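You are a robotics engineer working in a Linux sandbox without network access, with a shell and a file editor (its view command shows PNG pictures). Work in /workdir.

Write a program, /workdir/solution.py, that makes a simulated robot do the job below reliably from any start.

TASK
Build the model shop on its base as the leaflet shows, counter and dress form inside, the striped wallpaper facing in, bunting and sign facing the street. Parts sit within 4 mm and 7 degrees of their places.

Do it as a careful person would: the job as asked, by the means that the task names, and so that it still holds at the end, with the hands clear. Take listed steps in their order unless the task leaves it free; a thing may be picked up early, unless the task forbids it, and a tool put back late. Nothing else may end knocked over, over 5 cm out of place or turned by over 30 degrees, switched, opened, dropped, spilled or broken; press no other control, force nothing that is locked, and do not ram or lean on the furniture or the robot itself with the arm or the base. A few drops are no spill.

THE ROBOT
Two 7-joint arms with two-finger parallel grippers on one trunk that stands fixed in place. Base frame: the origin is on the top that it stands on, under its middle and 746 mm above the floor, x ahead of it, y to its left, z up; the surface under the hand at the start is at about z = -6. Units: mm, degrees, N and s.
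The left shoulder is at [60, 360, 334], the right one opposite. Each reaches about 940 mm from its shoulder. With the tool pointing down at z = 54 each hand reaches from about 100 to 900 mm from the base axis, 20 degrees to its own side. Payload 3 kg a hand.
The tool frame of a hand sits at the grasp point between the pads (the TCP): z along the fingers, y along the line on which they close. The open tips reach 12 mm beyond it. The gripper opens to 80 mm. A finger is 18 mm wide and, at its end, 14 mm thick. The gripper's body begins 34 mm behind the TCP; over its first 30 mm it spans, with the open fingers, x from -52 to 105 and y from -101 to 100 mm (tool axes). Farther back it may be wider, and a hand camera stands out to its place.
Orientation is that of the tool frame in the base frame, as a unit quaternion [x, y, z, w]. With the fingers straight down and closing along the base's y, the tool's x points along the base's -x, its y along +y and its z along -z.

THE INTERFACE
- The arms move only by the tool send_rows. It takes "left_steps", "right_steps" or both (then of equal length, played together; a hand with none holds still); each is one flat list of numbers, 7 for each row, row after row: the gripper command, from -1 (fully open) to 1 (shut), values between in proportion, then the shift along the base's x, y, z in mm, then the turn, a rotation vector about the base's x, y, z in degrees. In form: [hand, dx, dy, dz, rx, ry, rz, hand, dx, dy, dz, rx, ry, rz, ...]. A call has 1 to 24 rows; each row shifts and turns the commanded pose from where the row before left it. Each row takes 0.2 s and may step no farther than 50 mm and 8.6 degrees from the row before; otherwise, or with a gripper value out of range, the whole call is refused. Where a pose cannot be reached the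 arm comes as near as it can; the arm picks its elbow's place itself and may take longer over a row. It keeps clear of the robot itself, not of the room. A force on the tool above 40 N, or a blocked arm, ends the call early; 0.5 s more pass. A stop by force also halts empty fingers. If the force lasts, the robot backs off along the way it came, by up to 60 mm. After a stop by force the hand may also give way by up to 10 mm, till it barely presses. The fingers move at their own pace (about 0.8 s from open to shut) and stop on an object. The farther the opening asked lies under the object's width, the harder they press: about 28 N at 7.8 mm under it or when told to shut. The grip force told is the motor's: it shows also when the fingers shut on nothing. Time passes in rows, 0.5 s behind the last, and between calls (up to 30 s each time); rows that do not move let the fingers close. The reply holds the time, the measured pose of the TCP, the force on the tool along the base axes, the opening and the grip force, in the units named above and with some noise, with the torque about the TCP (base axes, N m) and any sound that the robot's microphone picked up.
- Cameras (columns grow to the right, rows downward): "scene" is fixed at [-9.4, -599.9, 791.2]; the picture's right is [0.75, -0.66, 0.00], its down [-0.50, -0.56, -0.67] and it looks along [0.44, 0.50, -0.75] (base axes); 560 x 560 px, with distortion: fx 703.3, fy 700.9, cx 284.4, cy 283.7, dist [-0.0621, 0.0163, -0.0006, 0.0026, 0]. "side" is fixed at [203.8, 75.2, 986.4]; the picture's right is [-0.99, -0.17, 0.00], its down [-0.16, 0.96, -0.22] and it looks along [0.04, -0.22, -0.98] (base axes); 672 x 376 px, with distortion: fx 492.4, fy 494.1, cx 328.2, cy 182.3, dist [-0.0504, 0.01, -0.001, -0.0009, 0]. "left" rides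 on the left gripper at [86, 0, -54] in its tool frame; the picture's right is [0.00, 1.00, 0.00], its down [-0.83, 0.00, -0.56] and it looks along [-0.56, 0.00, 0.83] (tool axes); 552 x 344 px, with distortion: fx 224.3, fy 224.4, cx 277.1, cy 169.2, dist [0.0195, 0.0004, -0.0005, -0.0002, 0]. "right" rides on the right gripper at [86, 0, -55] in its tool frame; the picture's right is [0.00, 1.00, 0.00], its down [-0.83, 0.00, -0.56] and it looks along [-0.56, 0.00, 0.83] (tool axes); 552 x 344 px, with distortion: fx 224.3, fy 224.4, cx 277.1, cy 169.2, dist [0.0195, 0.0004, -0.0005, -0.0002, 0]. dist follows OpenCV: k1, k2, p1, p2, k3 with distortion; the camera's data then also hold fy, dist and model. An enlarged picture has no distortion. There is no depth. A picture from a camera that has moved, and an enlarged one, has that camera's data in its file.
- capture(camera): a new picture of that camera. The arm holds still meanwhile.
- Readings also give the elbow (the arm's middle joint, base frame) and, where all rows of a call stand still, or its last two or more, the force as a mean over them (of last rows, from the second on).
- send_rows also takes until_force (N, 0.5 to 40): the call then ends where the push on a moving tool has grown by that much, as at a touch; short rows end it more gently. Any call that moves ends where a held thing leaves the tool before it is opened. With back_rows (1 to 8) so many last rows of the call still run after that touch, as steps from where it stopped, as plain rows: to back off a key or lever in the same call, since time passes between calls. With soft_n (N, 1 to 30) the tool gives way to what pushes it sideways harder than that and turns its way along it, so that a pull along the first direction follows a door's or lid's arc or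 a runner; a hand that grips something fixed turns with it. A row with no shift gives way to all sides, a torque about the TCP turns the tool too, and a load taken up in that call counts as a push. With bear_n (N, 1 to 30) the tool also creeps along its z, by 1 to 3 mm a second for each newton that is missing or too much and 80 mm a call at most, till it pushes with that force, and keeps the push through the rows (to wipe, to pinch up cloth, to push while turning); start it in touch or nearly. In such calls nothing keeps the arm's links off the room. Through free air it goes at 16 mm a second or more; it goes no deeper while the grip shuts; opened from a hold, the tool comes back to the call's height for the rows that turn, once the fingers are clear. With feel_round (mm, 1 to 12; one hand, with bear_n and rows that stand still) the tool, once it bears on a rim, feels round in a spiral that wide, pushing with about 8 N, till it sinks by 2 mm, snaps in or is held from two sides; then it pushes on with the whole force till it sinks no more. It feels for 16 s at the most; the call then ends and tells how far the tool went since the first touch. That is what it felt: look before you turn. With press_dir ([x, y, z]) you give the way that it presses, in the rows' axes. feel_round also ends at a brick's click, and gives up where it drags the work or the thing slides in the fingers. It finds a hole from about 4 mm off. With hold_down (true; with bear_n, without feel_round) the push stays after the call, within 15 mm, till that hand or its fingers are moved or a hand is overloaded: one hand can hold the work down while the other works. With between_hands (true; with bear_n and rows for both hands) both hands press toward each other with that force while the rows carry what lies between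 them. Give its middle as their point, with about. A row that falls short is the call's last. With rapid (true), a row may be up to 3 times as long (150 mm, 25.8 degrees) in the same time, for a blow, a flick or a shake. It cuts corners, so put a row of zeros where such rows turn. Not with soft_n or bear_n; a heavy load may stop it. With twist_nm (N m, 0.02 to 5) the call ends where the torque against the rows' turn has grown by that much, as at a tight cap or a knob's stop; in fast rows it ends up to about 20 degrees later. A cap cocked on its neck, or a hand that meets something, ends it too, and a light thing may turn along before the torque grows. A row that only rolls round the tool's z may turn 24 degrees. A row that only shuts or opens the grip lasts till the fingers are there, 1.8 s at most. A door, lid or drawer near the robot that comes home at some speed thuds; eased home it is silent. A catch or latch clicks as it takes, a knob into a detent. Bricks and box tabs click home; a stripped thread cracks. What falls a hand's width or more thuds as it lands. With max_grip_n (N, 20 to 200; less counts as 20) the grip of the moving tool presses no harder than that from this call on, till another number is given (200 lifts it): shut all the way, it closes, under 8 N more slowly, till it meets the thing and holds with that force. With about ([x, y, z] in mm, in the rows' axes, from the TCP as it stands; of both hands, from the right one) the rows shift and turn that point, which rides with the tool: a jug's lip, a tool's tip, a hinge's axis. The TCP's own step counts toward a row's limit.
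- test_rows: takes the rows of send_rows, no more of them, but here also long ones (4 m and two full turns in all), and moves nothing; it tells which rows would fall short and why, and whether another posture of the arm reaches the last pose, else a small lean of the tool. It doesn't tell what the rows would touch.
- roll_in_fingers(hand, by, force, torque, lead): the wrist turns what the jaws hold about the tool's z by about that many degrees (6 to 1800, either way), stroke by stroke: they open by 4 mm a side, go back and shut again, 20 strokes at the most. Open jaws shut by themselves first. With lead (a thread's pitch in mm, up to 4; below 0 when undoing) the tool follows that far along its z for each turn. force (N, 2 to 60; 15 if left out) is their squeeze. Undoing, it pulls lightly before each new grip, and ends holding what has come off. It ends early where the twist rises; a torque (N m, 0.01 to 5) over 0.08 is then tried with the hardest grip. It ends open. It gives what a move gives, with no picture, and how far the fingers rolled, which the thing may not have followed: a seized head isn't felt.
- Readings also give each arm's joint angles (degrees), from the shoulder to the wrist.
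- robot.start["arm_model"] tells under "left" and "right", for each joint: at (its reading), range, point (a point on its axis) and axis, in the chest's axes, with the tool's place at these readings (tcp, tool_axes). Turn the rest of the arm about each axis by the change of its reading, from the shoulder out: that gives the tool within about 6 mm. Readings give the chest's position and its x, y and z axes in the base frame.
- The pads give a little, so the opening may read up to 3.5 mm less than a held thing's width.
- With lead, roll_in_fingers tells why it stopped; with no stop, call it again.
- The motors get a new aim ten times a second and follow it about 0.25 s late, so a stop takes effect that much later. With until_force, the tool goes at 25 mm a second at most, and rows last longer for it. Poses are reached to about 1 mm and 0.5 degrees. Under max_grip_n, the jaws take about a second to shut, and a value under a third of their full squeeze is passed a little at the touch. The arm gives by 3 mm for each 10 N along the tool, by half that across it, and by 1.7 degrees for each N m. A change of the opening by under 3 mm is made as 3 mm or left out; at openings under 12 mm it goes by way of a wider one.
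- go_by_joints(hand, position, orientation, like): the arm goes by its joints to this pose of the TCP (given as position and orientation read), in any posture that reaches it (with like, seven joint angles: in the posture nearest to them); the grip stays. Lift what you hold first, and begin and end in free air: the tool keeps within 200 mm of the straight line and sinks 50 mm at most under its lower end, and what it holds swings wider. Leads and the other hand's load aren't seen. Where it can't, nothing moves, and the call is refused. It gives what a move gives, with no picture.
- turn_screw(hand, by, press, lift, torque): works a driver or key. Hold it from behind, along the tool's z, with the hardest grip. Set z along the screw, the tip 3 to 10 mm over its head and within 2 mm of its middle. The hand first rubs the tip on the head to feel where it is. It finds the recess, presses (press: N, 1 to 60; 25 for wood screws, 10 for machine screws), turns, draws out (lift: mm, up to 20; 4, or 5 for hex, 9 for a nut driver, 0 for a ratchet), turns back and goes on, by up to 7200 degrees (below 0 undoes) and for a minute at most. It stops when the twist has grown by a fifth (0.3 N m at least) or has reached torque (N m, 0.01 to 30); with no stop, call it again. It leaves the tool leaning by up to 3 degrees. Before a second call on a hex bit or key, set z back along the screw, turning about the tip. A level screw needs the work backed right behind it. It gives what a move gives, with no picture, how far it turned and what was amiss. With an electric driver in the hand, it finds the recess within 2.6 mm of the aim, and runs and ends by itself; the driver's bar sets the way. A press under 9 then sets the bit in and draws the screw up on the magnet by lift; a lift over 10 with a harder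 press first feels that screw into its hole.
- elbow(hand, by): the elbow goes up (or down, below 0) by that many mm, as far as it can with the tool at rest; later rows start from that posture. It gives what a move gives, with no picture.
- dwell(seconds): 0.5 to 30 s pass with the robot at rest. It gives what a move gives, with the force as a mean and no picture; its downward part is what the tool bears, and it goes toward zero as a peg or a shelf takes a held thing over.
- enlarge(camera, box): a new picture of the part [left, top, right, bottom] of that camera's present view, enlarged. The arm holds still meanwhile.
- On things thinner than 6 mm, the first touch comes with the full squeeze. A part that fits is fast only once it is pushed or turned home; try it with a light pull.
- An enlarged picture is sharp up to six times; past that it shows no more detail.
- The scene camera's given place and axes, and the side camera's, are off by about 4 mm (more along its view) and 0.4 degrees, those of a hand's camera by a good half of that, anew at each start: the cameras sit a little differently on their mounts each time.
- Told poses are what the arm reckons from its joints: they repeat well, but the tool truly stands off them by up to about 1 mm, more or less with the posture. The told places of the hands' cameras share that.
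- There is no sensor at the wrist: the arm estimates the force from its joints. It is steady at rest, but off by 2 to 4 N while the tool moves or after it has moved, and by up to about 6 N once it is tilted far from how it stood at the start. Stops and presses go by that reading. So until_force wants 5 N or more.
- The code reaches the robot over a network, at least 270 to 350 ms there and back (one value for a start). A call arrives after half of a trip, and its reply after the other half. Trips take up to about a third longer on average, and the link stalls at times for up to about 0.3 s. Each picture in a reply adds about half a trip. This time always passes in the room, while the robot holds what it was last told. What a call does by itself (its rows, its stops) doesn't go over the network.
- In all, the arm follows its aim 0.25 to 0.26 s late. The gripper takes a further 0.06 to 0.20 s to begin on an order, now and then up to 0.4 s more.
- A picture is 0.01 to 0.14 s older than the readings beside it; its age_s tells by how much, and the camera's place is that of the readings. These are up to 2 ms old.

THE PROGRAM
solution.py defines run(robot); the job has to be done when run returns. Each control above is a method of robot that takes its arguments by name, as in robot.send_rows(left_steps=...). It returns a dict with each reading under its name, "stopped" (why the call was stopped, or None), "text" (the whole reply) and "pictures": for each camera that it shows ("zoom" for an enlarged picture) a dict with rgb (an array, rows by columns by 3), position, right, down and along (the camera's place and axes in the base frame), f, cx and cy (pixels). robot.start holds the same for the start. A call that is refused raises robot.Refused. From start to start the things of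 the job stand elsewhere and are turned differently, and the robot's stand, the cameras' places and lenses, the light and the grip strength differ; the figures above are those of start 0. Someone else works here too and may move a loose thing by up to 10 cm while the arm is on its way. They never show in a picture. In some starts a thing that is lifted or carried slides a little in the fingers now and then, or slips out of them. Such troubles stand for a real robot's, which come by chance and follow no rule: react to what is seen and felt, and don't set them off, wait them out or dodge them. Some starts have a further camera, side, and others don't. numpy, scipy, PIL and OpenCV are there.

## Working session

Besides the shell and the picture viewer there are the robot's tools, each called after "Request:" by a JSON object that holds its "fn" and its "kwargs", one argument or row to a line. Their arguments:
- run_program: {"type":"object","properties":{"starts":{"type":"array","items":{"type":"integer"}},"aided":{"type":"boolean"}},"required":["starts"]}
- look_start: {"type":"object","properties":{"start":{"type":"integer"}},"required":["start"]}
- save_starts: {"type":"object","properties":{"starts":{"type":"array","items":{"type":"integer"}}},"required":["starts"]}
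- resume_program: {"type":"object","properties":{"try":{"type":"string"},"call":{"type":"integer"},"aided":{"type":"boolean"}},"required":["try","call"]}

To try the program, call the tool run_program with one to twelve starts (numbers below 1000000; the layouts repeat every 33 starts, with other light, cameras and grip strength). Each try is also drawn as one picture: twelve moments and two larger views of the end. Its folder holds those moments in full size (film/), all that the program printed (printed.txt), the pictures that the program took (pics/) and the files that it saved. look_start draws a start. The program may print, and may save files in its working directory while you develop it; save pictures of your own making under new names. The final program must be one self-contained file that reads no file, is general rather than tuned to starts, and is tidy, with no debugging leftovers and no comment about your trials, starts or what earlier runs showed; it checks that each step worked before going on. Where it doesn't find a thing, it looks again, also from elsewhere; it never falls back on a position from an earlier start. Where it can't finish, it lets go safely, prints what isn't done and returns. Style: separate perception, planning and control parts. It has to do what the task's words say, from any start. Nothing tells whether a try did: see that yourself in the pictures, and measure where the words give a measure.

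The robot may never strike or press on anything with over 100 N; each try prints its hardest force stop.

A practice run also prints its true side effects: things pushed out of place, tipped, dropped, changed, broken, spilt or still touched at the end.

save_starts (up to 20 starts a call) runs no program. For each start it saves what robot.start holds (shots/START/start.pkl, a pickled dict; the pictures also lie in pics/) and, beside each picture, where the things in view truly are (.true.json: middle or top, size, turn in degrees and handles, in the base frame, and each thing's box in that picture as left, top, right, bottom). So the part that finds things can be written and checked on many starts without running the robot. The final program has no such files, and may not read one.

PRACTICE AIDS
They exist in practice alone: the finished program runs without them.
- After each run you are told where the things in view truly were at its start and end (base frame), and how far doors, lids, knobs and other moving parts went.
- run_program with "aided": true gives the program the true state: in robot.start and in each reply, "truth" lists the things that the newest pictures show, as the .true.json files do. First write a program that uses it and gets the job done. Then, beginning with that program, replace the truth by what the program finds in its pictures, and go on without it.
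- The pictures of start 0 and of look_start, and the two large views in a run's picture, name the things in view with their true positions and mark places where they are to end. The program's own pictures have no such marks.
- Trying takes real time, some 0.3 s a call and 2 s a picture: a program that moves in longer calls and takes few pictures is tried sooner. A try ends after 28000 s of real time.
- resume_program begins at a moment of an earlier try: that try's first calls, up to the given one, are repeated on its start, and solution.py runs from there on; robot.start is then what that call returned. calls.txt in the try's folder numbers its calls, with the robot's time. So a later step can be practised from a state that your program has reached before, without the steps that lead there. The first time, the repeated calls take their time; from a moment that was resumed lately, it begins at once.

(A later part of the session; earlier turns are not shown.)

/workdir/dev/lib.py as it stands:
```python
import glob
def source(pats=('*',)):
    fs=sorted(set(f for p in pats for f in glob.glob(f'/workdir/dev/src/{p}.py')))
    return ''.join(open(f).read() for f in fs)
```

```bash
cd /workdir && cat dev/src/50_plan* 
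```

```text
# =============================================================================
# Planning: grasps
# =============================================================================

LEANS = (0, 12, -12, 22, -22, 30, -30, 40, -40, 50, -50, 58, -58)
PICK_SPARE = 14.0
TIGHT_SPARE = 6.0
RELEASE_SPARE = 8.0
EASY = 2.5
SETBACKS = (0, 3.5, 6, 7.8)
MEETING = np.array([370.0, -30.0, 290.0])
STANDOFF = 120.0


@dataclass
class Access:
    """A straight way to a tool pose: the other arm's posture, the own one above, and the shift back up to it."""
    cost: float
    hand: str
    rest: np.ndarray
    above: np.ndarray
    lift: np.ndarray

    @property
    def target(self):
        return shifted(tool_pose(self.hand, self.above), -self.lift)


@dataclass
class Plan:
    """How a part is taken, and perhaps how it gets to a goal. grip is the tool's pose in the part's frame."""
    cost: float
    grip: np.ndarray
    width: float
    pick: Access
    place: Access = None
    goal: Goal = None
    turn: float = 0.0
    spare: float = PICK_SPARE


@dataclass
class Slide:
    """A thing's way over the table, and the loose parts that stand in it."""
    thing: Thing
    way: np.ndarray
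    blockers: list


def cheapest_first(plans):
    return sorted(plans, key=lambda plan: plan.cost)


def grips(part, lean):
    """(price, tool pose in the part's frame, width) of the ways to take a part from above."""
    tips = 4.3 * np.cos(np.radians(lean)) + 5 * abs(np.sin(np.radians(lean))) + 4.5
    for (x, z, direction, width), side in itertools.product(part.pads, (-90, 90)):
        height = max(z * part.scale, part.entry * part.scale + tips + 2)
        grip = pose(x * part.scale, 0, height) @ tool_frame(direction + side, lean) @ pose(z=-PAD_MIDDLE)
        if tool_gap(part.box(), HAND_BODY, grip) > 4:
            yield (lean / 22) ** 2 + abs(x) / 25 + (width > 30) * 0.5, grip, width * part.scale


def pinches(part):
    """(middle, closing axis, width) of the places, in nominal measures, at which a fallen part may be pinched."""
    shape, (length, _), (x_axis, y_axis, z_axis) = part.shape, part.shape.half, np.eye(3)
    heights = np.arange(0, shape.top, 0.5)
    widths = 2 * np.array([np.interp(heights, shape.profile[:, 2], halves) for halves in shape.profile.T[:2]])
    for z in (TAB + 5, shape.top / 2, shape.top - 5) if shape.flat else (-2, 3, shape.top / 2, shape.top - 5):
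        along, across = widths[:, np.abs(heights - z) < 9].max(1)
        yield z * UP, x_axis, along
        for x in (0, length / 2, -length / 2, length - 5, 5 - length) if length > 15 else (0,):
            yield np.array([x, 0, z]), y_axis, across
    yield shape.top / 2 * UP, z_axis, shape.top
    for x in (-length - 3, length + 3) if shape.flat else ():
        yield np.array([x, 0, (shape.top + TAB) / 2]), z_axis, shape.top - TAB


def fallen_grips(part, floor, spare):
    """(price, tool pose in the part's frame, width) of the ways to take a part as it lies."""
    up, found = part.pose[2, :3], []
    for (middle, axis, width), side, lean in itertools.product(pinches(part), (1, -1), range(-45, 46, 15)):
        if width * part.scale < 77 and abs(axis @ up) < 0.8:
            frame, middle, width = np.eye(4), middle * part.scale, width * part.scale
            down = unit(axis * (axis @ up) - up)
            frame[:3] = np.c_[np.cross(side * axis, down), side * axis, down, middle]
            options = np.array([frame @ pose(ry=lean) @ pose(z=-PAD_MIDDLE - back) for back in SETBACKS])
            clear = ((tool_gap(floor, hand_boxes(width, spare), part.pose @ options) > 1.2)
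                     & (tool_gap(part.box(), HAND_BODY, options) > 4))
            if clear.any():
                off_middle = norm(middle - part.box().poses[0, :3, 3])
                found.append(((lean / 30) ** 2 + clear.argmax() / 2 + off_middle / 25, options[clear.argmax()], width))
    return sorted(found, key=first)


def takeovers(part, held, width):
    """The grips from above that a second hand can come to while the first has this grip."""
    giver = hand_boxes(width, RELEASE_SPARE)
    giver = giver.moved(held) + giver.moved(held @ pose(z=-30)) + giver.moved(held @ pose(z=-60))
    for price, grip, width in (option for lean in LEANS[:7] for option in grips(part, lean)):
        taker, way = hand_boxes(width, PICK_SPARE), np.array([grip @ pose(z=-back) for back in (0, 25, 50)])
        gap = min(tool_gap(giver, taker, way).min(), tool_gap(giver, HAND_BODY, way).min() / 3)
        if gap > 3:
            yield price + 6 / gap, grip, width


def presses(part, lean):
    """(price, tool pose in the part's frame, width) of the ways to set the shut finger tips on a part as it lies."""
    shape, fingers = part.shape, hand_boxes(0)[:8]
    widest = shape.profile[shape.profile[:, 0] > 0.8 * shape.half[0], 2]
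    places = itertools.product((0, -0.7, 0.7) if shape.half[0] > 20 else [0],
                               (0.5, 0.25, 0.85) if shape.flat else [widest[:2].mean() / shape.top if shape.round else 0.5])
    for (x, z), heading in itertools.product(places, range(0, 360, 30)):
        spot = part.at(x * shape.half[0], 0, z * shape.top)[:3, 3]
        options = np.array([shifted(tool_frame(heading, lean) @ pose(z=-9), spot + rise * UP) for rise in range(0, 45, 3)])
        clear = tool_gap(part.box().moved(part.pose), fingers, options) > 1
        if clear.any():
            yield (lean / 15) ** 2 + norm(spot - part.middle) / 15, inverse(part.pose) @ options[clear.argmax()], 0


def view_pose(target, heading, lean, distance):
    """The tool's pose at which its camera looks at the target."""
    frame = tool_frame(heading, lean)
    camera = frame @ pose(*CAMERA_IN_TOOL, ry=-CAMERA_TILT)
    return shifted(frame, target - camera[:3, 3] - distance * camera[:3, 2])


def blindness(tool, foot, clutter):
    """0 where a hand's camera sees a part's foot well; more where it looks along the part, or is hidden."""
    eye = apply(tool, CAMERA_IN_TOOL)
    return 1.5 * (angle_between(eye - foot[:3, 3], foot[:3, 2]) < 24) + 4 * clutter.hide(eye, apply(foot, [16 * UP]), 4)[0]


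class Planner:
    """mishaps lists (hand, tool pose) of the approaches that went wrong, so that others are tried."""

    def __init__(self, world):
        self.world, self.mishaps = world, []

    def view(self, hand, points, wishes, hiders, other_joints, near):
        """The posture that shows the points nearly as one of the wishes (heading, lean, distance) asks, or None."""
        space = Space(hand, self.world.clutter() + self.world.floor(), other_joints, hand_boxes(80))
        best = (np.inf, None)
        changes = itertools.product(np.arange(-45, 46, 22.5), (0, -17, 17, -34), (0, 50, 110, 200))
        changes = sorted((abs(c[0]) / 40 + abs(c[1]) / 15 + c[2] / 70, c) for c in changes)
        for (price, change), wish in itertools.product(changes, wishes):
            T = view_pose(points.mean(0), *np.add(wish, change))
            hidden = hiders.hide(apply(T, CAMERA_IN_TOOL), points).mean()
            price += 6 * hidden
            own_side = hand == "left" or T[1, 3] < 200
            if price + 1 < best[0] and hidden < 0.75 and own_side and tool_gap(space.obstacles, space.bare, T) > 30:
                found = space.best_posture([T], near)
                if found and found[0] + price < best[0]:
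                    best = found[0] + price, found[1]
        return best[1]

    def lift(self, foot):
        """The shift that takes a part from this pose to above everything near it, and away from the arms' feet."""
        height = max(50.0, self.world.table + 115 * self.world.base.scale + 20 - foot[2, 3])
        away = min((foot[:3, 3] - KEEP_OFF[:, :3]) * (1, 1, 0), key=norm)
        slants = norm(away) < 190 and foot[2, 3] < self.world.table + 3
        return height * (UP + 0.4 * slants * unit(away))

    def access(self, hand, poses, tool, lift, clutter, floor, most=np.inf):
        """The best way down to the first of the tool poses, on through them and up again, or None."""
        poses = np.reshape(poses, (-1, 4, 4))
        path = [shifted(poses[0], up) for up in np.linspace(lift, 0, 7)] + list(poses[1:])
        fingers, body = tool[:8], tool[8:]
        corners = body.moved(poses[0]).corners()
        over_strays = (self.world.room_at(corners) < 15) & (corners[:, 2] < self.world.table + 2 * STRAY_HEIGHT)
        if over_strays.any() or keep_off_gap(tool, poses).min() < 0 or tool_gap(floor + clutter, tool, poses).min() < 1.2:
            return None
        clearance = min(tool_gap(clutter, body, np.array(path)).min(), 3 * tool_gap(clutter, fingers, np.array(path)).min())
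        price, best = (max(11 - clearance, 0) / 5) ** 2, None
        price += 3 * sum(side == hand and norm((T - poses[0])[:3, 3]) < 15 and norm(turn_between(T, poses[0])) < 35
                         for side, T in self.mishaps)
        path = [path[0], path[4], *poses] + [shifted(poses[-1], lift)] * (len(poses) > 1)
        for k, rest in enumerate(RESTS[OTHER[hand]]):
            if clearance < 2.5 or price + 0.5 * k + 0.8 > (best.cost if best else most):
                break
            found = Space(hand, clutter + floor, rest, tool).best_posture(path)
            if found and (best is None or found[0] + price + 0.5 * k < best.cost):
                best = Access(found[0] + price + 0.5 * k, hand, rest, found[1], lift)
        return best

    def surroundings(self, part):
        return self.world.clutter([part] + [self.world.things[part.support]] * part.shape.round), self.world.floor()

    def grasp(self, hand, part, foot, grip, tool, around, most=np.inf):
        """The best access to a part whose foot is at this pose, or None."""
        price = 0 if part.shape.flat else blindness(foot @ grip, foot, around[0])
        found = self.access(hand, foot @ grip, tool, self.lift(foot), *around, most - price)
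        return found and replace(found, cost=found.cost + price)

    def plans(self, part, goal):
        """Ways to carry the part to the goal; the best first."""
        around, known, plans = self.surroundings(part), {}, []

        def access(hand, foot, grip, width, spare):
            key = (hand, spare, round(width), *((foot @ grip)[:3].round(2) + 0.0).ravel())
            if key not in known:
                known[key] = self.grasp(hand, part, foot, grip, hand_boxes(width, spare), around)
            return known[key]

        def endings(price, hand, grip, width, pick=None):
            places = {turn: access(hand, goal.pose(turn), grip, width, RELEASE_SPARE) for turn in goal.turns}
            return cheapest_first(Plan(price + place.cost + travel((pick or place).above, place.above) / 400,
                                       grip, width, pick, place, goal, turn) for turn, place in places.items() if place)

        if hold := part.hold:
            from_above = hold.pose[2, 2] < -0.5 and abs(hold.pose[1, 2]) < 0.2
            return endings(0, hold.hand, inverse(hold.pose), hold.width) if from_above else []
        for lean in LEANS if part.tilt < 3 else ():
            for (price, grip, width), hand in itertools.product(grips(part, lean), OTHER):
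                if len(plans) < 3 or cheapest_first(plans)[0].cost > price + 1.5:
                    if pick := access(hand, part.pose, grip, width, PICK_SPARE):
                        plans += endings(price + pick.cost, hand, grip, width, pick)[:1]
        return cheapest_first(plans)

    def reach_cost(self, part, foot, enough, most):
        """How awkward it is to hold the part at this pose; exact only between enough and most."""
        around, spare = self.surroundings(part), PICK_SPARE if foot is part.pose else RELEASE_SPARE
        for lean in LEANS:
            if most > max(enough, (lean / 22) ** 2):
                for (price, grip, width), hand in itertools.product(grips(part, lean), OTHER):
                    found = most > enough and self.grasp(hand, part, foot, grip, hand_boxes(width, spare), around, most - price)
                    most = min(most, price + found.cost) if found else most
        return most

    def hemmed_in(self):
        """The loose parts that would be hard to take up once the shop has grown."""
        world, hemmed = self.world.imagined(), []
        for part, original in zip(world.parts, self.world.parts):
            if part.loose:
                later = Planner(world).reach_cost(part, part.pose, 8, 20)
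                if later > 8 and self.reach_cost(original, original.pose, 0, 20) < later - 2:
                    hemmed.append(original)
            part.pose = world.seated_pose(part)
        return hemmed

    def awkwardness(self, base_pose, most, aside=()):
        """How awkward the seats would be, all told, with the base at this pose and some parts set aside."""
        world = self.world.imagined()
        world.base.pose = base_pose
        steps, total = [], 0.0
        for part, original in zip(world.parts, self.world.parts):
            steps.append((part, None if original in aside else part.pose))
            part.pose = world.seated_pose(part)
        for part, before in reversed(steps):
            if total < most and not part.placed:
                seat, part.pose = part.pose, before
                cost = Planner(world).reach_cost(part, seat, EASY, EASY + min(12, most - total))
                total += max(cost - EASY, 0) * (1.5 if part.berth else 1)
        return total

    def slides(self, thing, moves):
        """For each move (x, y, turn), the way with the fewest loose parts in it, or None."""
        world = self.world
        loose = [part for part in world.parts if part is not thing and part.loose]
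        fixed = world.clutter([thing, *loose, *world.riders(thing)]) + world.boards(thing) + COLUMNS
        room = min(8.0, tool_gap(fixed, thing.box(), thing.pose) - 0.5)
        share, rim = np.linspace(0, 1, 11), thing.shape.rings[-1] * thing.scale
        for x, y, turn in moves:
            options = []
            for gone, turned in ((share, share), (np.minimum(2 * share, 1), np.maximum(2 * share - 1, 0))):
                way = np.array([slid(thing.pose, x * a, y * a, turn * b) for a, b in zip(gone, turned)])
                bare = world.room_at(way[:, None, :3, 3] + rim @ way[:, :3, :3].swapaxes(1, 2)) > 0
                if tool_gap(fixed, thing.box(), way).min() > room and bare.sum(1).min() >= bare[0].sum():
                    gaps = [tool_gap(part.box().moved(part.pose), thing.box(), way) for part in loose]
                    options.append(Slide(thing, way, [part for part, gap in zip(loose, gaps)
                                                      if gap.min() < min(10, gap[0] - 0.5)]))
            yield min(options, key=lambda slide: len(slide.blockers), default=None)

    def base_slide(self, handle):
        """A slide of the base, by a part seated in it, that brings the seats into easy reach; None if it needs none."""
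        world, base = self.world, self.world.base
        best, most = None, self.awkwardness(base.pose, 40) - 1
        steps = np.arange(-200, 201, 25)
        moves = np.array(list(itertools.product(steps, steps, range(-120, 121, 15))))
        ends = np.array([slid(base.pose, *move) for move in moves])
        elbow_room = (ends @ np.transpose([(-78, -190, 90, 1), (-18, -190, 90, 1), (60, -110, 60, 1),
                                           (-90, 50, 60, 1), (90, 50, 60, 1)]))[:, :3].swapaxes(1, 2)
        crowding = (np.maximum(180 - COLUMNS.distances(elbow_room).min(-1), 0) ** 2
                    + 2 * np.maximum(90 - world.backdrop.distances(elbow_room).min(-1), 0) ** 2).sum(1) / 6000
        effort = norm(moves) / 150 + np.maximum(norm(ends[:, :2, 3] - WORK_MIDDLE) - 150, 0) / 40
        order = np.argsort(crowding + effort)
        order = order[tool_gap(world.boards(base) + world.backdrop + COLUMNS, base.box(), ends[order]) > 3][:500]
        options = [(k, slide, effort[k] + 0.8 * len(slide.blockers))
                   for k, slide in zip(order, self.slides(base, moves[order])) if slide] if most > 2.5 else []
        tried = []
        for k, slide, price in sorted(options, key=lambda option: crowding[option[0]] + option[2]):
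            if len(tried) < 25 and price + 1.5 < most and all(norm(moves[k] - other) > 38 for other in tried):
                tried.append(moves[k])
                cost = price + self.awkwardness(ends[k], most - price, slide.blockers)
                if cost < most - 0.2 and self.pulls(slide, handle):
                    best, most = slide, cost
        return best

    def freeing_slide(self, part):
        """A slide that takes a loose part to where a hand can get round it, or at least out of its corner; or None."""
        moves = [(*apply(pose(rz=heading), (length, 0, 0))[:2], 0) for length in (35, 60, 90, 120) for heading in range(0, 360, 30)]
        slides = sorted(filter(None, self.slides(part, moves)),
                        key=lambda slide: len(slide.blockers) + norm((slide.way[-1] - part.pose)[:3, 3]) / 60)
        for slide in slides:
            world = self.world.imagined()
            for blocker in slide.blockers:
                world.things[blocker.name].pose = None
            moved, planner = world.things[part.name], Planner(world)
            moved.pose = slide.way[-3]
            ways = planner.rescues(moved) if part.tilt > 3 else planner.plans(moved, world.seat(moved))
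            if ways and self.pulls(slide):
                return slide
        tall = self.world.clutter([part]) + COLUMNS
        slides.sort(key=lambda slide: -tall.distances(slide.way[-1, :3, 3] + 60 * UP).min())
        return next((slide for slide in slides[:12] if not slide.blockers and self.pulls(slide)), None)

    def pulls(self, slide, handle=None):
        """Plans that draw a thing along by a handle, or else with the finger tips on its top; the best first."""
        part, plans = handle or slide.thing, []
        clutter = self.world.clutter([part, *slide.blockers, *self.world.riders(slide.thing)])
        way = slide.way @ inverse(slide.way[0]) @ part.pose
        for lean in LEANS[:9]:
            for (price, grip, width), hand in itertools.product((grips if handle else presses)(part, lean), OTHER):
                spare = width and PICK_SPARE
                found = self.access(hand, way @ grip, hand_boxes(width, spare), self.lift(part.pose), clutter, self.world.floor())
                if found:
                    plans.append(Plan(price + found.cost, grip, width, found, spare=spare))
            if len(plans) > 2:
                break
        return cheapest_first(plans)

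    def free_spots(self, part, keep_free=Boxes.spanning()):
        """Places on the table, well apart, where the hands have room round the part; the best first."""
        world, chosen = self.world, []
        spots = np.array([(x, y, world.table) for x in range(130, 540, 15) for y in range(-480, 300, 15)])
        shop = Boxes.spanning((-85, 85, -50, 55, 0, 110)).moved(world.base.pose)
        tall = (world.clutter([part]) + COLUMNS + shop).distances(spots + 55 * UP).min(1)
        low = (world.clutter([part]) + world.boards() + ROBOT_FEET + keep_free).distances(spots + 10 * UP).min(1)
        low = np.minimum(low, world.room_at(spots))
        merit = np.minimum(tall, 130) + np.minimum(low, 120) - norm(spots[:, :2] - WORK_MIDDLE) / 6
        for k in np.argsort(-merit):
            if low[k] > 25 and len(chosen) < 6 and all(norm(spots[k] - other) > 70 for other in chosen):
                chosen.append(spots[k])
        return chosen

    def set_aside(self, part, keep_free=Boxes.spanning()):
        """Ways to stand the part on a free spot; the best first."""
        ways, taken = [], self.world.clutter([part]) + self.world.boards() + ROBOT_FEET + keep_free
        for count, spot in enumerate(self.free_spots(part, keep_free)):
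            if count < 2 or not ways:
                foot = pose(*spot, rz=yaw_of(part.pose))
                turns = [turn for turn in range(0, 360, 30) if tool_gap(taken, part.box(), foot @ pose(rz=turn)) > 12]
                ways += self.plans(part, Goal(None, foot, tuple(turns)))[:3]
        return cheapest_first(ways)

    def lay_downs(self, part):
        """Ways to lay a held part on a free spot, tilted as it was taken up; the best first."""
        world, hold, ways = self.world, part.hold, []
        clutter, floor = world.clutter([part]), world.floor()
        for (rank, spot), turn in itertools.product(enumerate(self.free_spots(part)), range(0, 360, 30)):
            laid = replace(part, pose=pose(rz=turn) @ hold.taken)
            laid.pose = shifted(laid.pose, spot - (*laid.middle[:2], laid.corners()[:, 2].min()))
            room = tool_gap(clutter + world.boards() + ROBOT_FEET, part.box(), laid.pose)
            if room > 5 and (rank < 2 or not ways):
                found = self.access(hold.hand, laid.pose @ inverse(hold.pose), hand_boxes(hold.width, RELEASE_SPARE),
                                    self.lift(pose(*spot)), clutter, floor)
                ways += [replace(found, cost=found.cost + rank + 40 / room)] if found else []
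        return cheapest_first(ways)

    def rescues(self, part):
        """Ways to take up a fallen part, best so that the other hand can take it over; the best first."""
        clutter, floor, plans = self.world.clutter([part]), self.world.floor(), []
        options = [(price + extra, grip, width, spare) for extra, spare in ((0, PICK_SPARE), (2, TIGHT_SPARE))
                   for price, grip, width in fallen_grips(part, floor, spare)]
        for price, grip, width, spare in sorted(options, key=first):
            if plans and price > cheapest_first(plans)[0].cost - 1.5:
                break
            tool, lift = part.pose @ grip, self.lift(pose(*part.middle[:2], part.corners()[:, 2].min()))
            lift = norm(lift) * unit(lift - tool[:3, 1] * (tool[:3, 1] @ lift))
            ways = [self.access(hand, tool, hand_boxes(width, spare), lift, clutter, floor) for hand in OTHER]
            if any(ways):
                price += min(map(first, takeovers(part, grip, width)), default=8)
                plans += [Plan(price + way.cost, grip, width, way, spare=spare) for way in ways if way]
        return cheapest_first(plans)

    def handovers(self, part):
        """Ways for the other hand to take over a held part, with a grip by which it can be set down."""
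        world, hold = self.world, part.hold
        giver, taker, held = hold.hand, OTHER[hold.hand], inverse(hold.pose)
        obstacles = world.clutter([part]) + world.floor()
        giving = Space(giver, obstacles, RESTS[taker][0], hand_boxes(hold.width))
        inward = {"left": unit((0.2, -1, -0.7)), "right": unit((0.2, 1, -0.7))}
        poses = np.tile(pose(*MEETING), (1500, 1, 1))
        poses[:, :3, :3] = Rotation.random(len(poses), 0).as_matrix()
        poses = poses @ inverse(part.box().poses[0])
        plans = []
        for price, grip, width in sorted(takeovers(part, held, hold.width), key=first)[:12]:
            taking = Space(taker, obstacles, RESTS[giver][0], hand_boxes(width, PICK_SPARE))
            ease = sum(T[:, :3, 2] @ inward[hand] + 0.3 * T[:, 2, 0] for hand, T in ((giver, poses @ held), (taker, poses @ grip)))
            options = []
            for T in [part.pose, *poses[np.argsort(-ease)[:60:4]]]:
                give = giving.best_posture([T @ held, T @ held @ pose(z=-STANDOFF)])
                take = give and taking.best_posture([T @ grip @ pose(z=-STANDOFF), T @ grip])
                if take and Space(taker, obstacles, give[1], taking.bare).gap(take[1]) > 0:
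                    options.append(Access(give[0] + take[0] + 2 * (T is not part.pose), taker, give[1], take[1],
                                          -STANDOFF * (T @ grip)[:3, 2]))
            if options:
                access = cheapest_first(options)[0]
                plans.append(Plan(price + access.cost + self.onward_cost(part, Hold(taker, inverse(grip), width)),
                                  grip, width, access))
        return cheapest_first(plans)

    def onward_cost(self, part, hold):
        """How awkward it would be to seat a part that is held like this."""
        world = self.world.imagined()
        twin = world.things[part.name]
        twin.hold = hold
        for detour, goal in zip((0, 4), world.sockets(twin)):
            if plans := Planner(world).plans(twin, goal):
                return detour + min(plans[0].cost, 5)
        return 10 if part.berth else 5
```

```bash
cd /workdir && cat dev/src/45_space* dev/src/60_rig* dev/src/65_motion*; cat dev/env.py dev/ed.py dev/feas.sh dev/feas.py
```

```text
# =============================================================================
# Planning: free space
# =============================================================================

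OTHER = {"left": "right", "right": "left"}
CAMERA_TILT = 34.2
CAMERA_IN_TOOL = np.array([86.0, 0.0, -54.5])
HAND_BODY = (Boxes.spanning((-21, 21, -95, 95, -45, -34), (-21, 21, -102, 102, -112, -45), (-45, 45, -45, 45, -150, -100),
                            (-52, -20, -17, 17, -84, -46), (20, 80, -8, 8, -100, -68))
             + Boxes.spanning((-13, 13, -17, 17, -26, 0)).moved(pose(*CAMERA_IN_TOOL, ry=-CAMERA_TILT) @ pose(x=-1, z=1)))
MOVING_BALLS = (BALL_LINK >= 2) & (BALL_LINK <= 6)
EASY_POSTURE = np.array([0.0, 0.0, 0.0, 120.0, 0.0, 60.0, -45.0])
JOINT_WEIGHT = np.array([1.5, 2.0, 1.2, 1.2, 0.7, 0.7, 0.3])
# Postures in which an arm waits, turned away from the work, while the other one moves.
RESTS = {"left": np.array([[0, -38, 0, 142, 0, 76, -45]], float),
         "right": np.array([[-41, -28, -19, 138, -9, 69, -9], [-79, -25, 0, 137, 0, 68, -35],
                            [0, -45, -50, 136, -33, 79, 12]], float)}


def hand_boxes(opening, spare=0.0):
    """The hand in its tool frame; the fingers also cover the spare opening."""
    inner, outer = opening / 2, min(opening + spare, 80) / 2
    fingers = [(-half, half, side * inner, side * (outer + thick), z0, z1) for side in (-1, 1)
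               for half, thick, z0, z1 in ((9.2, 14.5, -7, 10), (7, 14.5, 9, 12.3), (10.5, 21, -19, -7),
                                           (10.5, 27, -35, -19))]
    return Boxes.spanning(*fingers) + HAND_BODY


def tool_frame(heading, lean=0.0):
    """The fingers point down and then lean toward the heading, which is where the camera looks."""
    return pose(rz=heading) @ pose(ry=180 - lean)


def strain(joints):
    """How awkward postures are: far from the easy one, or near the end of a joint's travel."""
    room = np.minimum(joints - JOINT_LOW - (0, 0, 0, 25, 0, 0, 0), JOINT_HIGH - (0, 0, 0, -8, 0, 25, 0) - joints)
    return ((np.maximum(25 - room, 0) / 10) ** 2).sum(-1) + (((joints - EASY_POSTURE) / 100) ** 2) @ JOINT_WEIGHT / 2


def travel(a, b):
    return norm((np.asarray(a) - b) * JOINT_WEIGHT)


def ball_gap(centres, radii, others, other_radii):
    squares = dot(centres, centres)[..., None] + dot(others, others)[..., None, :] - 2 * centres @ others.swapaxes(-1, -2)
    return (np.sqrt(np.maximum(squares, 0)) - radii[:, None] - other_radii).min((-1, -2))


def tool_gap(obstacles, tool, T):
    """Distance from the blocks of a tool to the obstacles, for any array of its poses."""
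    poses = T[..., None, :, :] @ tool.poses
    halves = np.broadcast_to(tool.halves, poses.shape[:-2] + (3,))
    return obstacles.gaps(poses.reshape(-1, 4, 4), halves.reshape(-1, 3)).reshape(poses.shape[:-2]).min(-1)


def seen_from(T, points):
    return (points - T[..., None, :3, 3]) @ T[..., :3, :3]


def keep_off_gap(tool, T):
    return (tool.distances(seen_from(T, KEEP_OFF[:, :3])).min(-1) - KEEP_OFF[:, 3]).min(-1)


class Space:
    """The free space of one arm while the other stands still. bare and load are blocks in the tool frame."""

    def __init__(self, hand, obstacles, other_joints, bare, load=None):
        self.hand, self.obstacles, self.bare, self.load = hand, obstacles, bare, load
        self.other = arm_balls(OTHER[hand], other_joints)

    def arm_gap(self, joints):
        """Room that postures leave beyond the margins to the robot itself and to the things."""
        balls = arm_balls(self.hand, joints)
        outer, inner = BALL_LINK >= 5, (BALL_LINK == 1) | (BALL_LINK == 2)
        free, links = balls[..., BALL_LINK >= 2, :], balls[..., MOVING_BALLS, :]
        radii = BALL_RADIUS[BALL_LINK >= 2]
        return np.min([
            ball_gap(balls[..., outer, :], BALL_RADIUS[outer], balls[..., inner, :], BALL_RADIUS[inner]) - 22,
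            ball_gap(free, radii, self.other[BALL_LINK > 0], BALL_RADIUS[BALL_LINK > 0]) - 24,
            ball_gap(free, radii, POST_BALLS[:, :3], POST_BALLS[:, 3]) - 12,
            3 * keep_off_gap(self.bare, tool_pose(self.hand, joints)),
            (self.obstacles.distances(links).min(-1) - BALL_RADIUS[MOVING_BALLS]).min(-1) - 25], 0)

    def gap(self, joints, margin=25.0):
        T = tool_pose(self.hand, joints)
        gaps = [self.arm_gap(joints), tool_gap(self.obstacles, self.bare, T) - margin]
        if self.load:
            robot = np.concatenate([self.other, POST_BALLS[:, :3]])
            radii = np.concatenate([BALL_RADIUS, POST_BALLS[:, 3]])
            gaps += [(self.load.distances(seen_from(T, robot))[..., 0] - radii).min(-1) - margin,
                     tool_gap(self.obstacles + COLUMNS, self.load, T) - margin]
        return np.min(gaps, 0)

    def best_posture(self, poses, near=None):
        """(cost, posture at the first pose) to run through the poses in straight lines, or None."""
        chain = first = postures(self.hand, poses[0])
        costs = np.zeros(len(first))
        for T in poses:
            if not len(first):
                return None
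            options = postures(self.hand, T)
            if not len(options):
                return None
            steps = travel(chain[:, None], options)
            chain = options[steps.argmin(1)]
            costs = np.maximum(costs, strain(chain))
            keep = (steps.min(1) < 75) & (costs < 9)
            first, chain, costs = first[keep], chain[keep], costs[keep]
            gaps = self.arm_gap(chain)
            costs = np.maximum(costs, strain(chain) + (np.maximum(25 - gaps, 0) / 15) ** 2)
            first, chain, costs = first[gaps > 0], chain[gaps > 0], costs[gaps > 0]
        if not len(first):
            return None
        if near is not None:
            costs = costs + travel(first, near) / 500
        return costs.min(), first[costs.argmin()]

    def route(self, start, goal, seed=0):
        """Postures that lead from start to goal in straight joint moves, or None."""
        least = min(0.0, self.gap(np.array([start, goal])).min() - 1)

        def passes(a, b):
            return self.gap(np.linspace(a, b, int(travel(a, b) / 4) + 2)).min() >= least

        if passes(start, goal):
            return [goal]
        random = np.random.default_rng(seed)
        reached = [[], []]
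        for spread in (15, 25, 40, 40, 60, 60):
            vias = start + random.uniform(size=(150, 1)) * (goal - start) + random.normal(0, spread, (150, 7))
            vias = np.clip(vias, JOINT_LOW + 25, JOINT_HIGH - 15)
            vias = vias[(self.gap(vias) > 10) & (tool_pose(self.hand, vias)[:, 0, 3] > -50)]
            for via in vias[np.argsort(travel(vias, start) + travel(vias, goal))][:25]:
                ends = [passes(start, via), passes(via, goal)]
                if all(ends):
                    return [via, goal]
                if any(ends):
                    reached[ends.index(True)].append(via)
        for a, b in sorted(itertools.product(*reached), key=lambda pair: travel(*pair))[:100]:
            if passes(a, b):
                return [a, b, goal]
        return None


# =============================================================================
# Control
# =============================================================================

class Trouble(Exception):
    """A step did not go as planned."""


class OutOfReach(Trouble):
    """The robot would not go where a plan wanted it."""


class Lost(Trouble):
    """A thing is not where it was believed to be."""

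    def __init__(self, thing):
        super().__init__(f"the {thing.name} is not where it was")
        self.thing = thing


class Dropped(Lost):
    """A part has slipped out of the fingers."""


class Blocked(Trouble):
    """A held part did not go home."""

    def __init__(self, part):
        super().__init__(f"the {part.name} does not go home")
        self.part = part


class Rig:
    """The robot's controls, in poses and postures. aim is the pose that each hand was last told."""

    def __init__(self, robot):
        self.robot, self.reply = robot, robot.start
        self.aim = {hand: self.pose(hand) for hand in OTHER}
        self.opening = {hand: 80.0 for hand in OTHER}
        self.mount = {hand: np.zeros(6) for hand in OTHER}
        self.lens = {hand: Picture(robot.start["pictures"][hand], self.mount[hand]) for hand in OTHER}
        self.camera_in_tool = {hand: inverse(self.aim[hand]) @ self.lens[hand].told for hand in OTHER}

    @property
    def stop(self):
        return self.reply.get("stopped") or ""

    def pose(self, hand):
        T = pose(*self.reply[hand + "_position"])
        T[:3, :3] = Rotation.from_quat(self.reply[hand + "_orientation"]).as_matrix()
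        return T

    def joints(self, hand):
        return np.array(self.reply[hand + "_joint angles"])

    def width(self, hand):
        return self.reply[hand + "_width"]

    def force(self, hand):
        return np.array(self.reply[hand + "_contact_force"])

    def body(self, hand):
        """Blocks that cover this arm with its hand, and the fixed parts of the robot."""
        links = BALL_LINK <= 6
        balls = np.c_[arm_balls(hand, self.joints(hand))[links], BALL_RADIUS[links]]
        cubes = Boxes.spanning(*[np.add.outer(ball[:3], (-ball[3], ball[3])) for ball in balls])
        return cubes + hand_boxes(self.width(hand)).moved(self.pose(hand)) + COLUMNS

    def steps(self, hand, rows):
        return {hand + "_steps": [float(value) for row in rows for value in (1 - self.opening[hand] / 40, *row)]}

    def change_to(self, hand, T):
        return np.r_[(T - self.aim[hand])[:3, 3], turn_between(self.aim[hand], T)]

    def move(self, hand, T, step=30.0, touch=None, bear=None):
        """Go straight to T in rows of this length; with touch, stop at that force. Tells whether it was stopped."""
        options = {name: force for name, force in (("until_force", touch), ("bear_n", bear)) if force}
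        start, change = self.aim[hand], self.change_to(hand, T)
        count = int(max(norm(change[:3]) / step, norm(change[3:]) / min(8, step / 2))) + 1
        for done in range(0, count, 24):
            rows = self.steps(hand, [change / count] * min(24, count - done))
            self.reply = self.robot.send_rows(**rows, **options)
            if self.stop:
                now = self.pose(hand)
                gone = change * (np.r_[(now - start)[:3, 3], turn_between(start, now)] @ change) / (change @ change + 1e-9)
                on_line = pose(*(start[:3, 3] + gone[:3]), *gone[3:]) @ shifted(start, -start[:3, 3])
                self.aim[hand] = on_line if "row's line" in self.stop else now
                return True
        self.aim[hand] = T if norm((T - self.pose(hand))[:3, 3]) < 6 else self.pose(hand)
        return False

    def require_reach(self, hand, T):
        rows = self.steps(hand, [self.change_to(hand, T) / 6] * 6)
        text = self.robot.test_rows(**rows)["text"]
        if "fall short" in text:
            note("UNREACHED", text)  #DBG
            raise OutOfReach(f"the {hand} hand does not reach {T[:3, 3].round()}")

    def set_opening(self, hand, opening):
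        self.opening[hand] = float(np.clip(opening, 0, 80))
        self.reply = self.robot.send_rows(**self.steps(hand, np.zeros((3, 6))))
        return self.width(hand)

    def go(self, hand, joints):
        """One move by the joints; tells whether the robot took it on."""
        T = tool_pose(hand, joints)
        try:
            self.reply = self.robot.go_by_joints(
                hand=hand, position=T[:3, 3].tolist(), like=joints.tolist(),
                orientation=Rotation.from_matrix(T[:3, :3]).as_quat().tolist())
        except self.robot.Refused:
            return False
        self.aim[hand] = self.pose(hand) if self.stop else T
        return True

    def enlarge(self, hand, box):
        reply = self.robot.enlarge(camera=hand, box=[int(round(edge)) for edge in box])
        picture = Picture(reply["pictures"]["zoom"], self.mount[hand])
        picture.tool = picture.told @ inverse(self.camera_in_tool[hand])
        picture.robot = finger_outline(self.width(hand)).moved(picture.tool) + self.body(OTHER[hand])
        return picture

    def look(self, hand, points=None, least=1.0, most=5.0):
        """A picture of the hand's camera round the points, enlarged by a factor between least and most."""
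        lens = self.lens[hand]
        low, high = np.zeros(2), lens.size
        if points is not None:
            pixels = lens.pixels(apply(inverse(self.pose(hand) @ self.camera_in_tool[hand]), points))
            low, high = np.clip([pixels.min(0) - 5, pixels.max(0) + 5], 0, lens.size)
        half = lens.size / 2 * np.clip(((high - low) / lens.size).max(), 1 / most, 1 / least)
        middles = itertools.product(*([(a + b) / 2] if b - a < 2.2 * h else np.linspace(a + h, b - h, int((b - a) / h / 1.92) + 1)
                                      for a, b, h in zip(low, high, half)))
        tiles = [self.enlarge(hand, (*(middle - half), *(middle + half)))
                 for middle in np.clip(list(middles), half, lens.size - half)]
        return stitched(tiles) if len(tiles) > 1 else tiles[0]

EMPTY_WIDTH = 1.2


class Mover:
    """Moves the arms through the free space of the world."""

    def __init__(self, rig, world):
        self.rig, self.world = rig, world

    def space(self, hand):
        world, part = self.world, self.world.held(hand)
        return Space(hand, world.clutter([part]) + world.floor(), self.rig.joints(OTHER[hand]),
                     hand_boxes(self.rig.width(hand)), part and part.box().moved(part.hold.pose))

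    def check_load(self, hand):
        """Keep track of what the hand holds, and notice when it has left the fingers."""
        part = self.world.held(hand)
        if part:
            part.pose = self.rig.pose(hand) @ part.hold.pose
            if "left the tool" in self.rig.stop:
                self.rig.set_opening(hand, 0)
            if self.rig.width(hand) < EMPTY_WIDTH:
                part.hold, part.pose = None, pose(*part.middle[:2], self.world.table)
                raise Dropped(part)

    def go(self, hand, goal):
        """Take the arm to a posture along a free route."""
        for attempt in range(4):
            start = self.rig.joints(hand)
            if np.abs(start - goal).max() < 1:
                return
            route = self.space(hand).route(start, goal, attempt)
            if route is None:
                continue
            hops = []
            for a, b in zip([start] + route, route):
                count = int(travel(a, b) * (attempt + 1) / 110) + 1
                hops += list(np.linspace(a, b, count + 1)[1:])
            if all(self.hop(hand, posture) for posture in hops):
                return
        raise OutOfReach(f"there is no free way for the {hand} arm")

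    def hop(self, hand, posture):
        """A short move by the joints, taken back if the arm meets something; tells whether the robot took it on."""
        before = self.rig.joints(hand)
        if not self.rig.go(hand, posture):
            return False
        self.check_load(hand)
        if self.rig.stop:
            self.rig.go(hand, before)
            raise OutOfReach(f"the {hand} arm has met something")
        return True

    def park(self, hand, rest=None):
        """Take an arm out of the other one's way."""
        rest = RESTS[hand][0] if rest is None else rest
        if np.abs(self.rig.joints(hand) - rest).max() > 15:
            try:
                self.go(hand, rest)
            except OutOfReach:
                self.go(OTHER[hand], RESTS[OTHER[hand]][0])
                self.go(hand, rest)

    def rise(self, hand, z):
        now = self.rig.aim[hand]
        if now[2, 3] < z:
            self.rig.move(hand, shifted(now, (z - now[2, 3]) * UP))


import sys,time,pickle,glob,os;sys.path.insert(0,'/workdir/dev')
from lib import source
from truths import truth
exec(source());exec(open('/workdir/dev/tw.py').read())
np.set_printoptions(suppress=True,linewidth=150,precision=2)
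if os.path.exists("/workdir/tmp/m.png"): os.remove("/workdir/tmp/m.png")
def sv(im,n='m'): cv2.imwrite(f'/workdir/tmp/{n}.png',np.ascontiguousarray(im[...,::-1]))
def tile(ims,cols):
    h=max(i.shape[0] for i in ims);w=max(i.shape[1] for i in ims);o=np.zeros((h*((len(ims)+cols-1)//cols),w*cols,3),np.uint8)
    for k,i in enumerate(ims): o[k//cols*h:k//cols*h+i.shape[0],k%cols*w:k%cols*w+i.shape[1]]=i
    return o
def plan_view(W,extra=(),k=.75):
    im=np.full((int(1200*k),int(750*k),3),255,np.uint8);uv=lambda P:np.int32(np.c_[P[:,0],450-P[:,1]]*k)
    m=cv2.resize(np.uint8(W.room.T[::-1]<=0),(int(700*k),int(1200*k)),interpolation=0)>0;im[:,:m.shape[1]][m]=(225,225,225)
    def bx(B,c,t=1):
        for i in range(len(B.poses)): cv2.polylines(im,[cv2.convexHull(uv(B[i:i+1].corners()))],True,c,t)
    bx(W.backdrop.moved(pose(26)),(200,120,0));bx(W.strays,(255,0,0));bx(COLUMNS,(0,0,0));bx(blocks(W.things.values()),(0,0,255))
    for e in extra: bx(e,(0,160,0))
    for t in W.parts:
        if t.loose: cv2.putText(im,t.name[:5],tuple(map(int,uv(t.middle[None])[0]+(8,0))),0,.35,(160,0,160))
    return im[int(130*k):int(1120*k)]
def last(run,kind=None):
    for f in sorted(glob.glob(f'/workdir/runs/{run}/look*.pkl'),key=lambda f:-int(f.split('look')[1][:-4])):
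        r=look(f)
        if kind in(None,r[3]['kind']): LOG['truth']=r[3]['truth'];return r
def sub(f,*pairs):
    import glob
    f=glob.glob('/workdir/dev/'+(f if f.endswith('.py') else 'src/'+f+'*.py'))[0];s=open(f).read()
    for a,b in zip(pairs[::2],pairs[1::2]):
        assert a in s,(f,a);s=s.replace(a,b)
    open(f,'w').write(s)
def between(f,a,b,new):
    import glob
    f=glob.glob('/workdir/dev/'+(f if f.endswith('.py') else 'src/'+f+'*.py'))[0];s=open(f).read()
    i=s.index(a);j=len(s) if b is None else s.index(b,i);open(f,'w').write(s[:i]+new+s[j:])
cd /workdir;(python3 dev/feas.py $(seq 0 2 32) > tmp/f0.txt 2>&1 & python3 dev/feas.py $(seq 1 2 32) > tmp/f1.txt 2>&1; wait); sort -n tmp/f0.txt tmp/f1.txt
import os;os.environ['OMP_NUM_THREADS']=os.environ['OPENBLAS_NUM_THREADS']='1'
exec(open('/workdir/dev/env.py').read())
L=lambda q:f"{q.pick.hand[0]}{np.degrees(np.arcsin(-q.grip[2,0])):.0f}/{q.pick.cost:.1f}+{q.place.cost:.1f}"
def aside(p,*a):
    w=P.set_aside(p,*a)
    if w: p.pose=w[0].goal.pose(w[0].turn);out.append(f'aside({p.name} {L(w[0])})')
    else: out.append(f'NOASIDE({p.name})')
    return bool(w)
def slide(r):
    t=r.thing
    for b in r.blockers: aside(b,Boxes(r.way@t.box().poses,np.repeat(t.box().halves,len(r.way),0)))
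    B=t.pose;W.move(t,r.way[-1]);out.append(f'slide {t.name}{(t.pose-B)[:2,3].round()}{turn_between(B,t.pose)[2]:.0f}')
for s in map(int,sys.argv[1:]):
    T=truth(s);W=World();fill_world(W,T,max([t['centre'][0] for t in T if t['name']!='shop leaflet'])+65);P=Planner(W);t0=time.time();out=[]
    for p in W.parts:
        if p.pose is None: p.pose=W.seated_pose(p);continue
        pl=P.plans(p,W.seat(p))
        if (not pl or pl[0].cost>9) and not p.berth:
            if not aside(p) and p.name=='roof' and (r:=P.roof_slide(p)): slide(r)
            pl=P.plans(p,W.seat(p))
        if pl:
            if pl[0].cost>6: out.append(f"{p.name}:{L(pl[0])}")
        else: out.append(f"{p.name.upper()}:NONE(seat {P.reach_cost(p,W.seated_pose(p),0,20):.1f})")
        p.pose=W.seated_pose(p);p.carrier=p.support
        if p.name=='counter':
            out.append(f'[{P.awkwardness(W.base.pose,40):.1f}]');t1=time.time();r=P.base_slide(p)
            if r: slide(r);out.append(f'->{P.awkwardness(W.base.pose,40):.1f} {time.time()-t1:.0f}s')
            for b in P.hemmed_in(): out.append('hem');aside(b)
    print(s,f'{time.time()-t0:.0f}s',' '.join(out),flush=True)
```

```bash
cd /workdir && ls runs | tail -8 && ls runs/029_start8 | grep look | head -40 && python3 dev/lg.py '029_*' | cut -c1-400; df -h /workdir | tail -1
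```

```text
028_start3
028_start4
028_start5
028_start6
029_start5
029_start7
029_start8
029_start9
look01.pkl
look02.pkl
look03.pkl
look04.pkl
look05.pkl
look06.pkl
look07.pkl
look08.pkl
look09.pkl
look10.pkl
look11.pkl
look12.pkl
look13.pkl
look14.pkl
look15.pkl
look16.pkl
look17.pkl
look18.pkl
look19.pkl
# 029_start5
140 counter right 6.9 L-22.0: ^186 <LETGO> <counter LOST> w5 c6 E:coun 1.09 t0
393 stand left 1.3 L0.0: ^417 <LETGO> <stand LOST> w9 c10 E:stan 1.02 t90 <no hand has a way to move stand> <no hand has a way to move stand> <no hand has a way to move stand> <no hand has a way to move stand>
# 029_start7
155 counter right 5 L30.0: ^195 <LETGO> <counter LOST> w5 c6 E:coun 1.06 t88
266 rescue counter left 3.9 30.9 [ 0. -7.3 -3.7]: ^284
288 handover counter right 5.1:
360 slide base [79 2.7] 45.0: w7 c8 E:base 1.19 t0 <no hand has a way to move stand> <no hand has a way to move stand> <no hand has a way to move stand> <no hand has a way to move stand> <no hand has a way to move stand>
# 029_start8
 S:rack 0.71/0.41 c3 E:rack 0.93 t0 c4 E:left 1.03 t0 S:stan 0.59/0.57 (164,-30,-14 t0) c5 E:stan 0.24 t101 (169,-30,2 t0) c6 E:stan 0.32 t135 (165,-69,-12 t0) c7 E:stan 0.29 t127 (119,-26,-7 t0) c8 E:stan 0.36 t163 (122,-70,-12 t0) <stand LOST> a9 c10 E:stan 0.88 t0
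403 counter right 3 L-22.0: ^422 <LETGO> <counter LOST> w12 c13 E:coun 1.11 t180
472 rescue counter left 1.5 28.8 [ 0. 0. 11.2]: ^496
499 handover counter right 7.0:
675 middle pot left 1.4 L12 to None: ^699 <LETGO> <middle pot LOST> w16 c17 E:midd 1.00 t83
769 stand left 1 L0.0: ^793 <LETGO> <stand LOST> w18 c19 E:stan 0.73 t90 <no hand has a way to move stand> <no hand has a way to move stand> <no hand has a way to move stand> <no hand has a way to move stand>
# 029_start9
 c3 E:left 0.99 t0 <no hand has a way to move counter> <no hand has a way to move counter> <no hand has a way to move counter> <no hand has a way to move counter> <no hand has a way to move counter>
/dev/vda        252G  4.2G   77G   6% /
```

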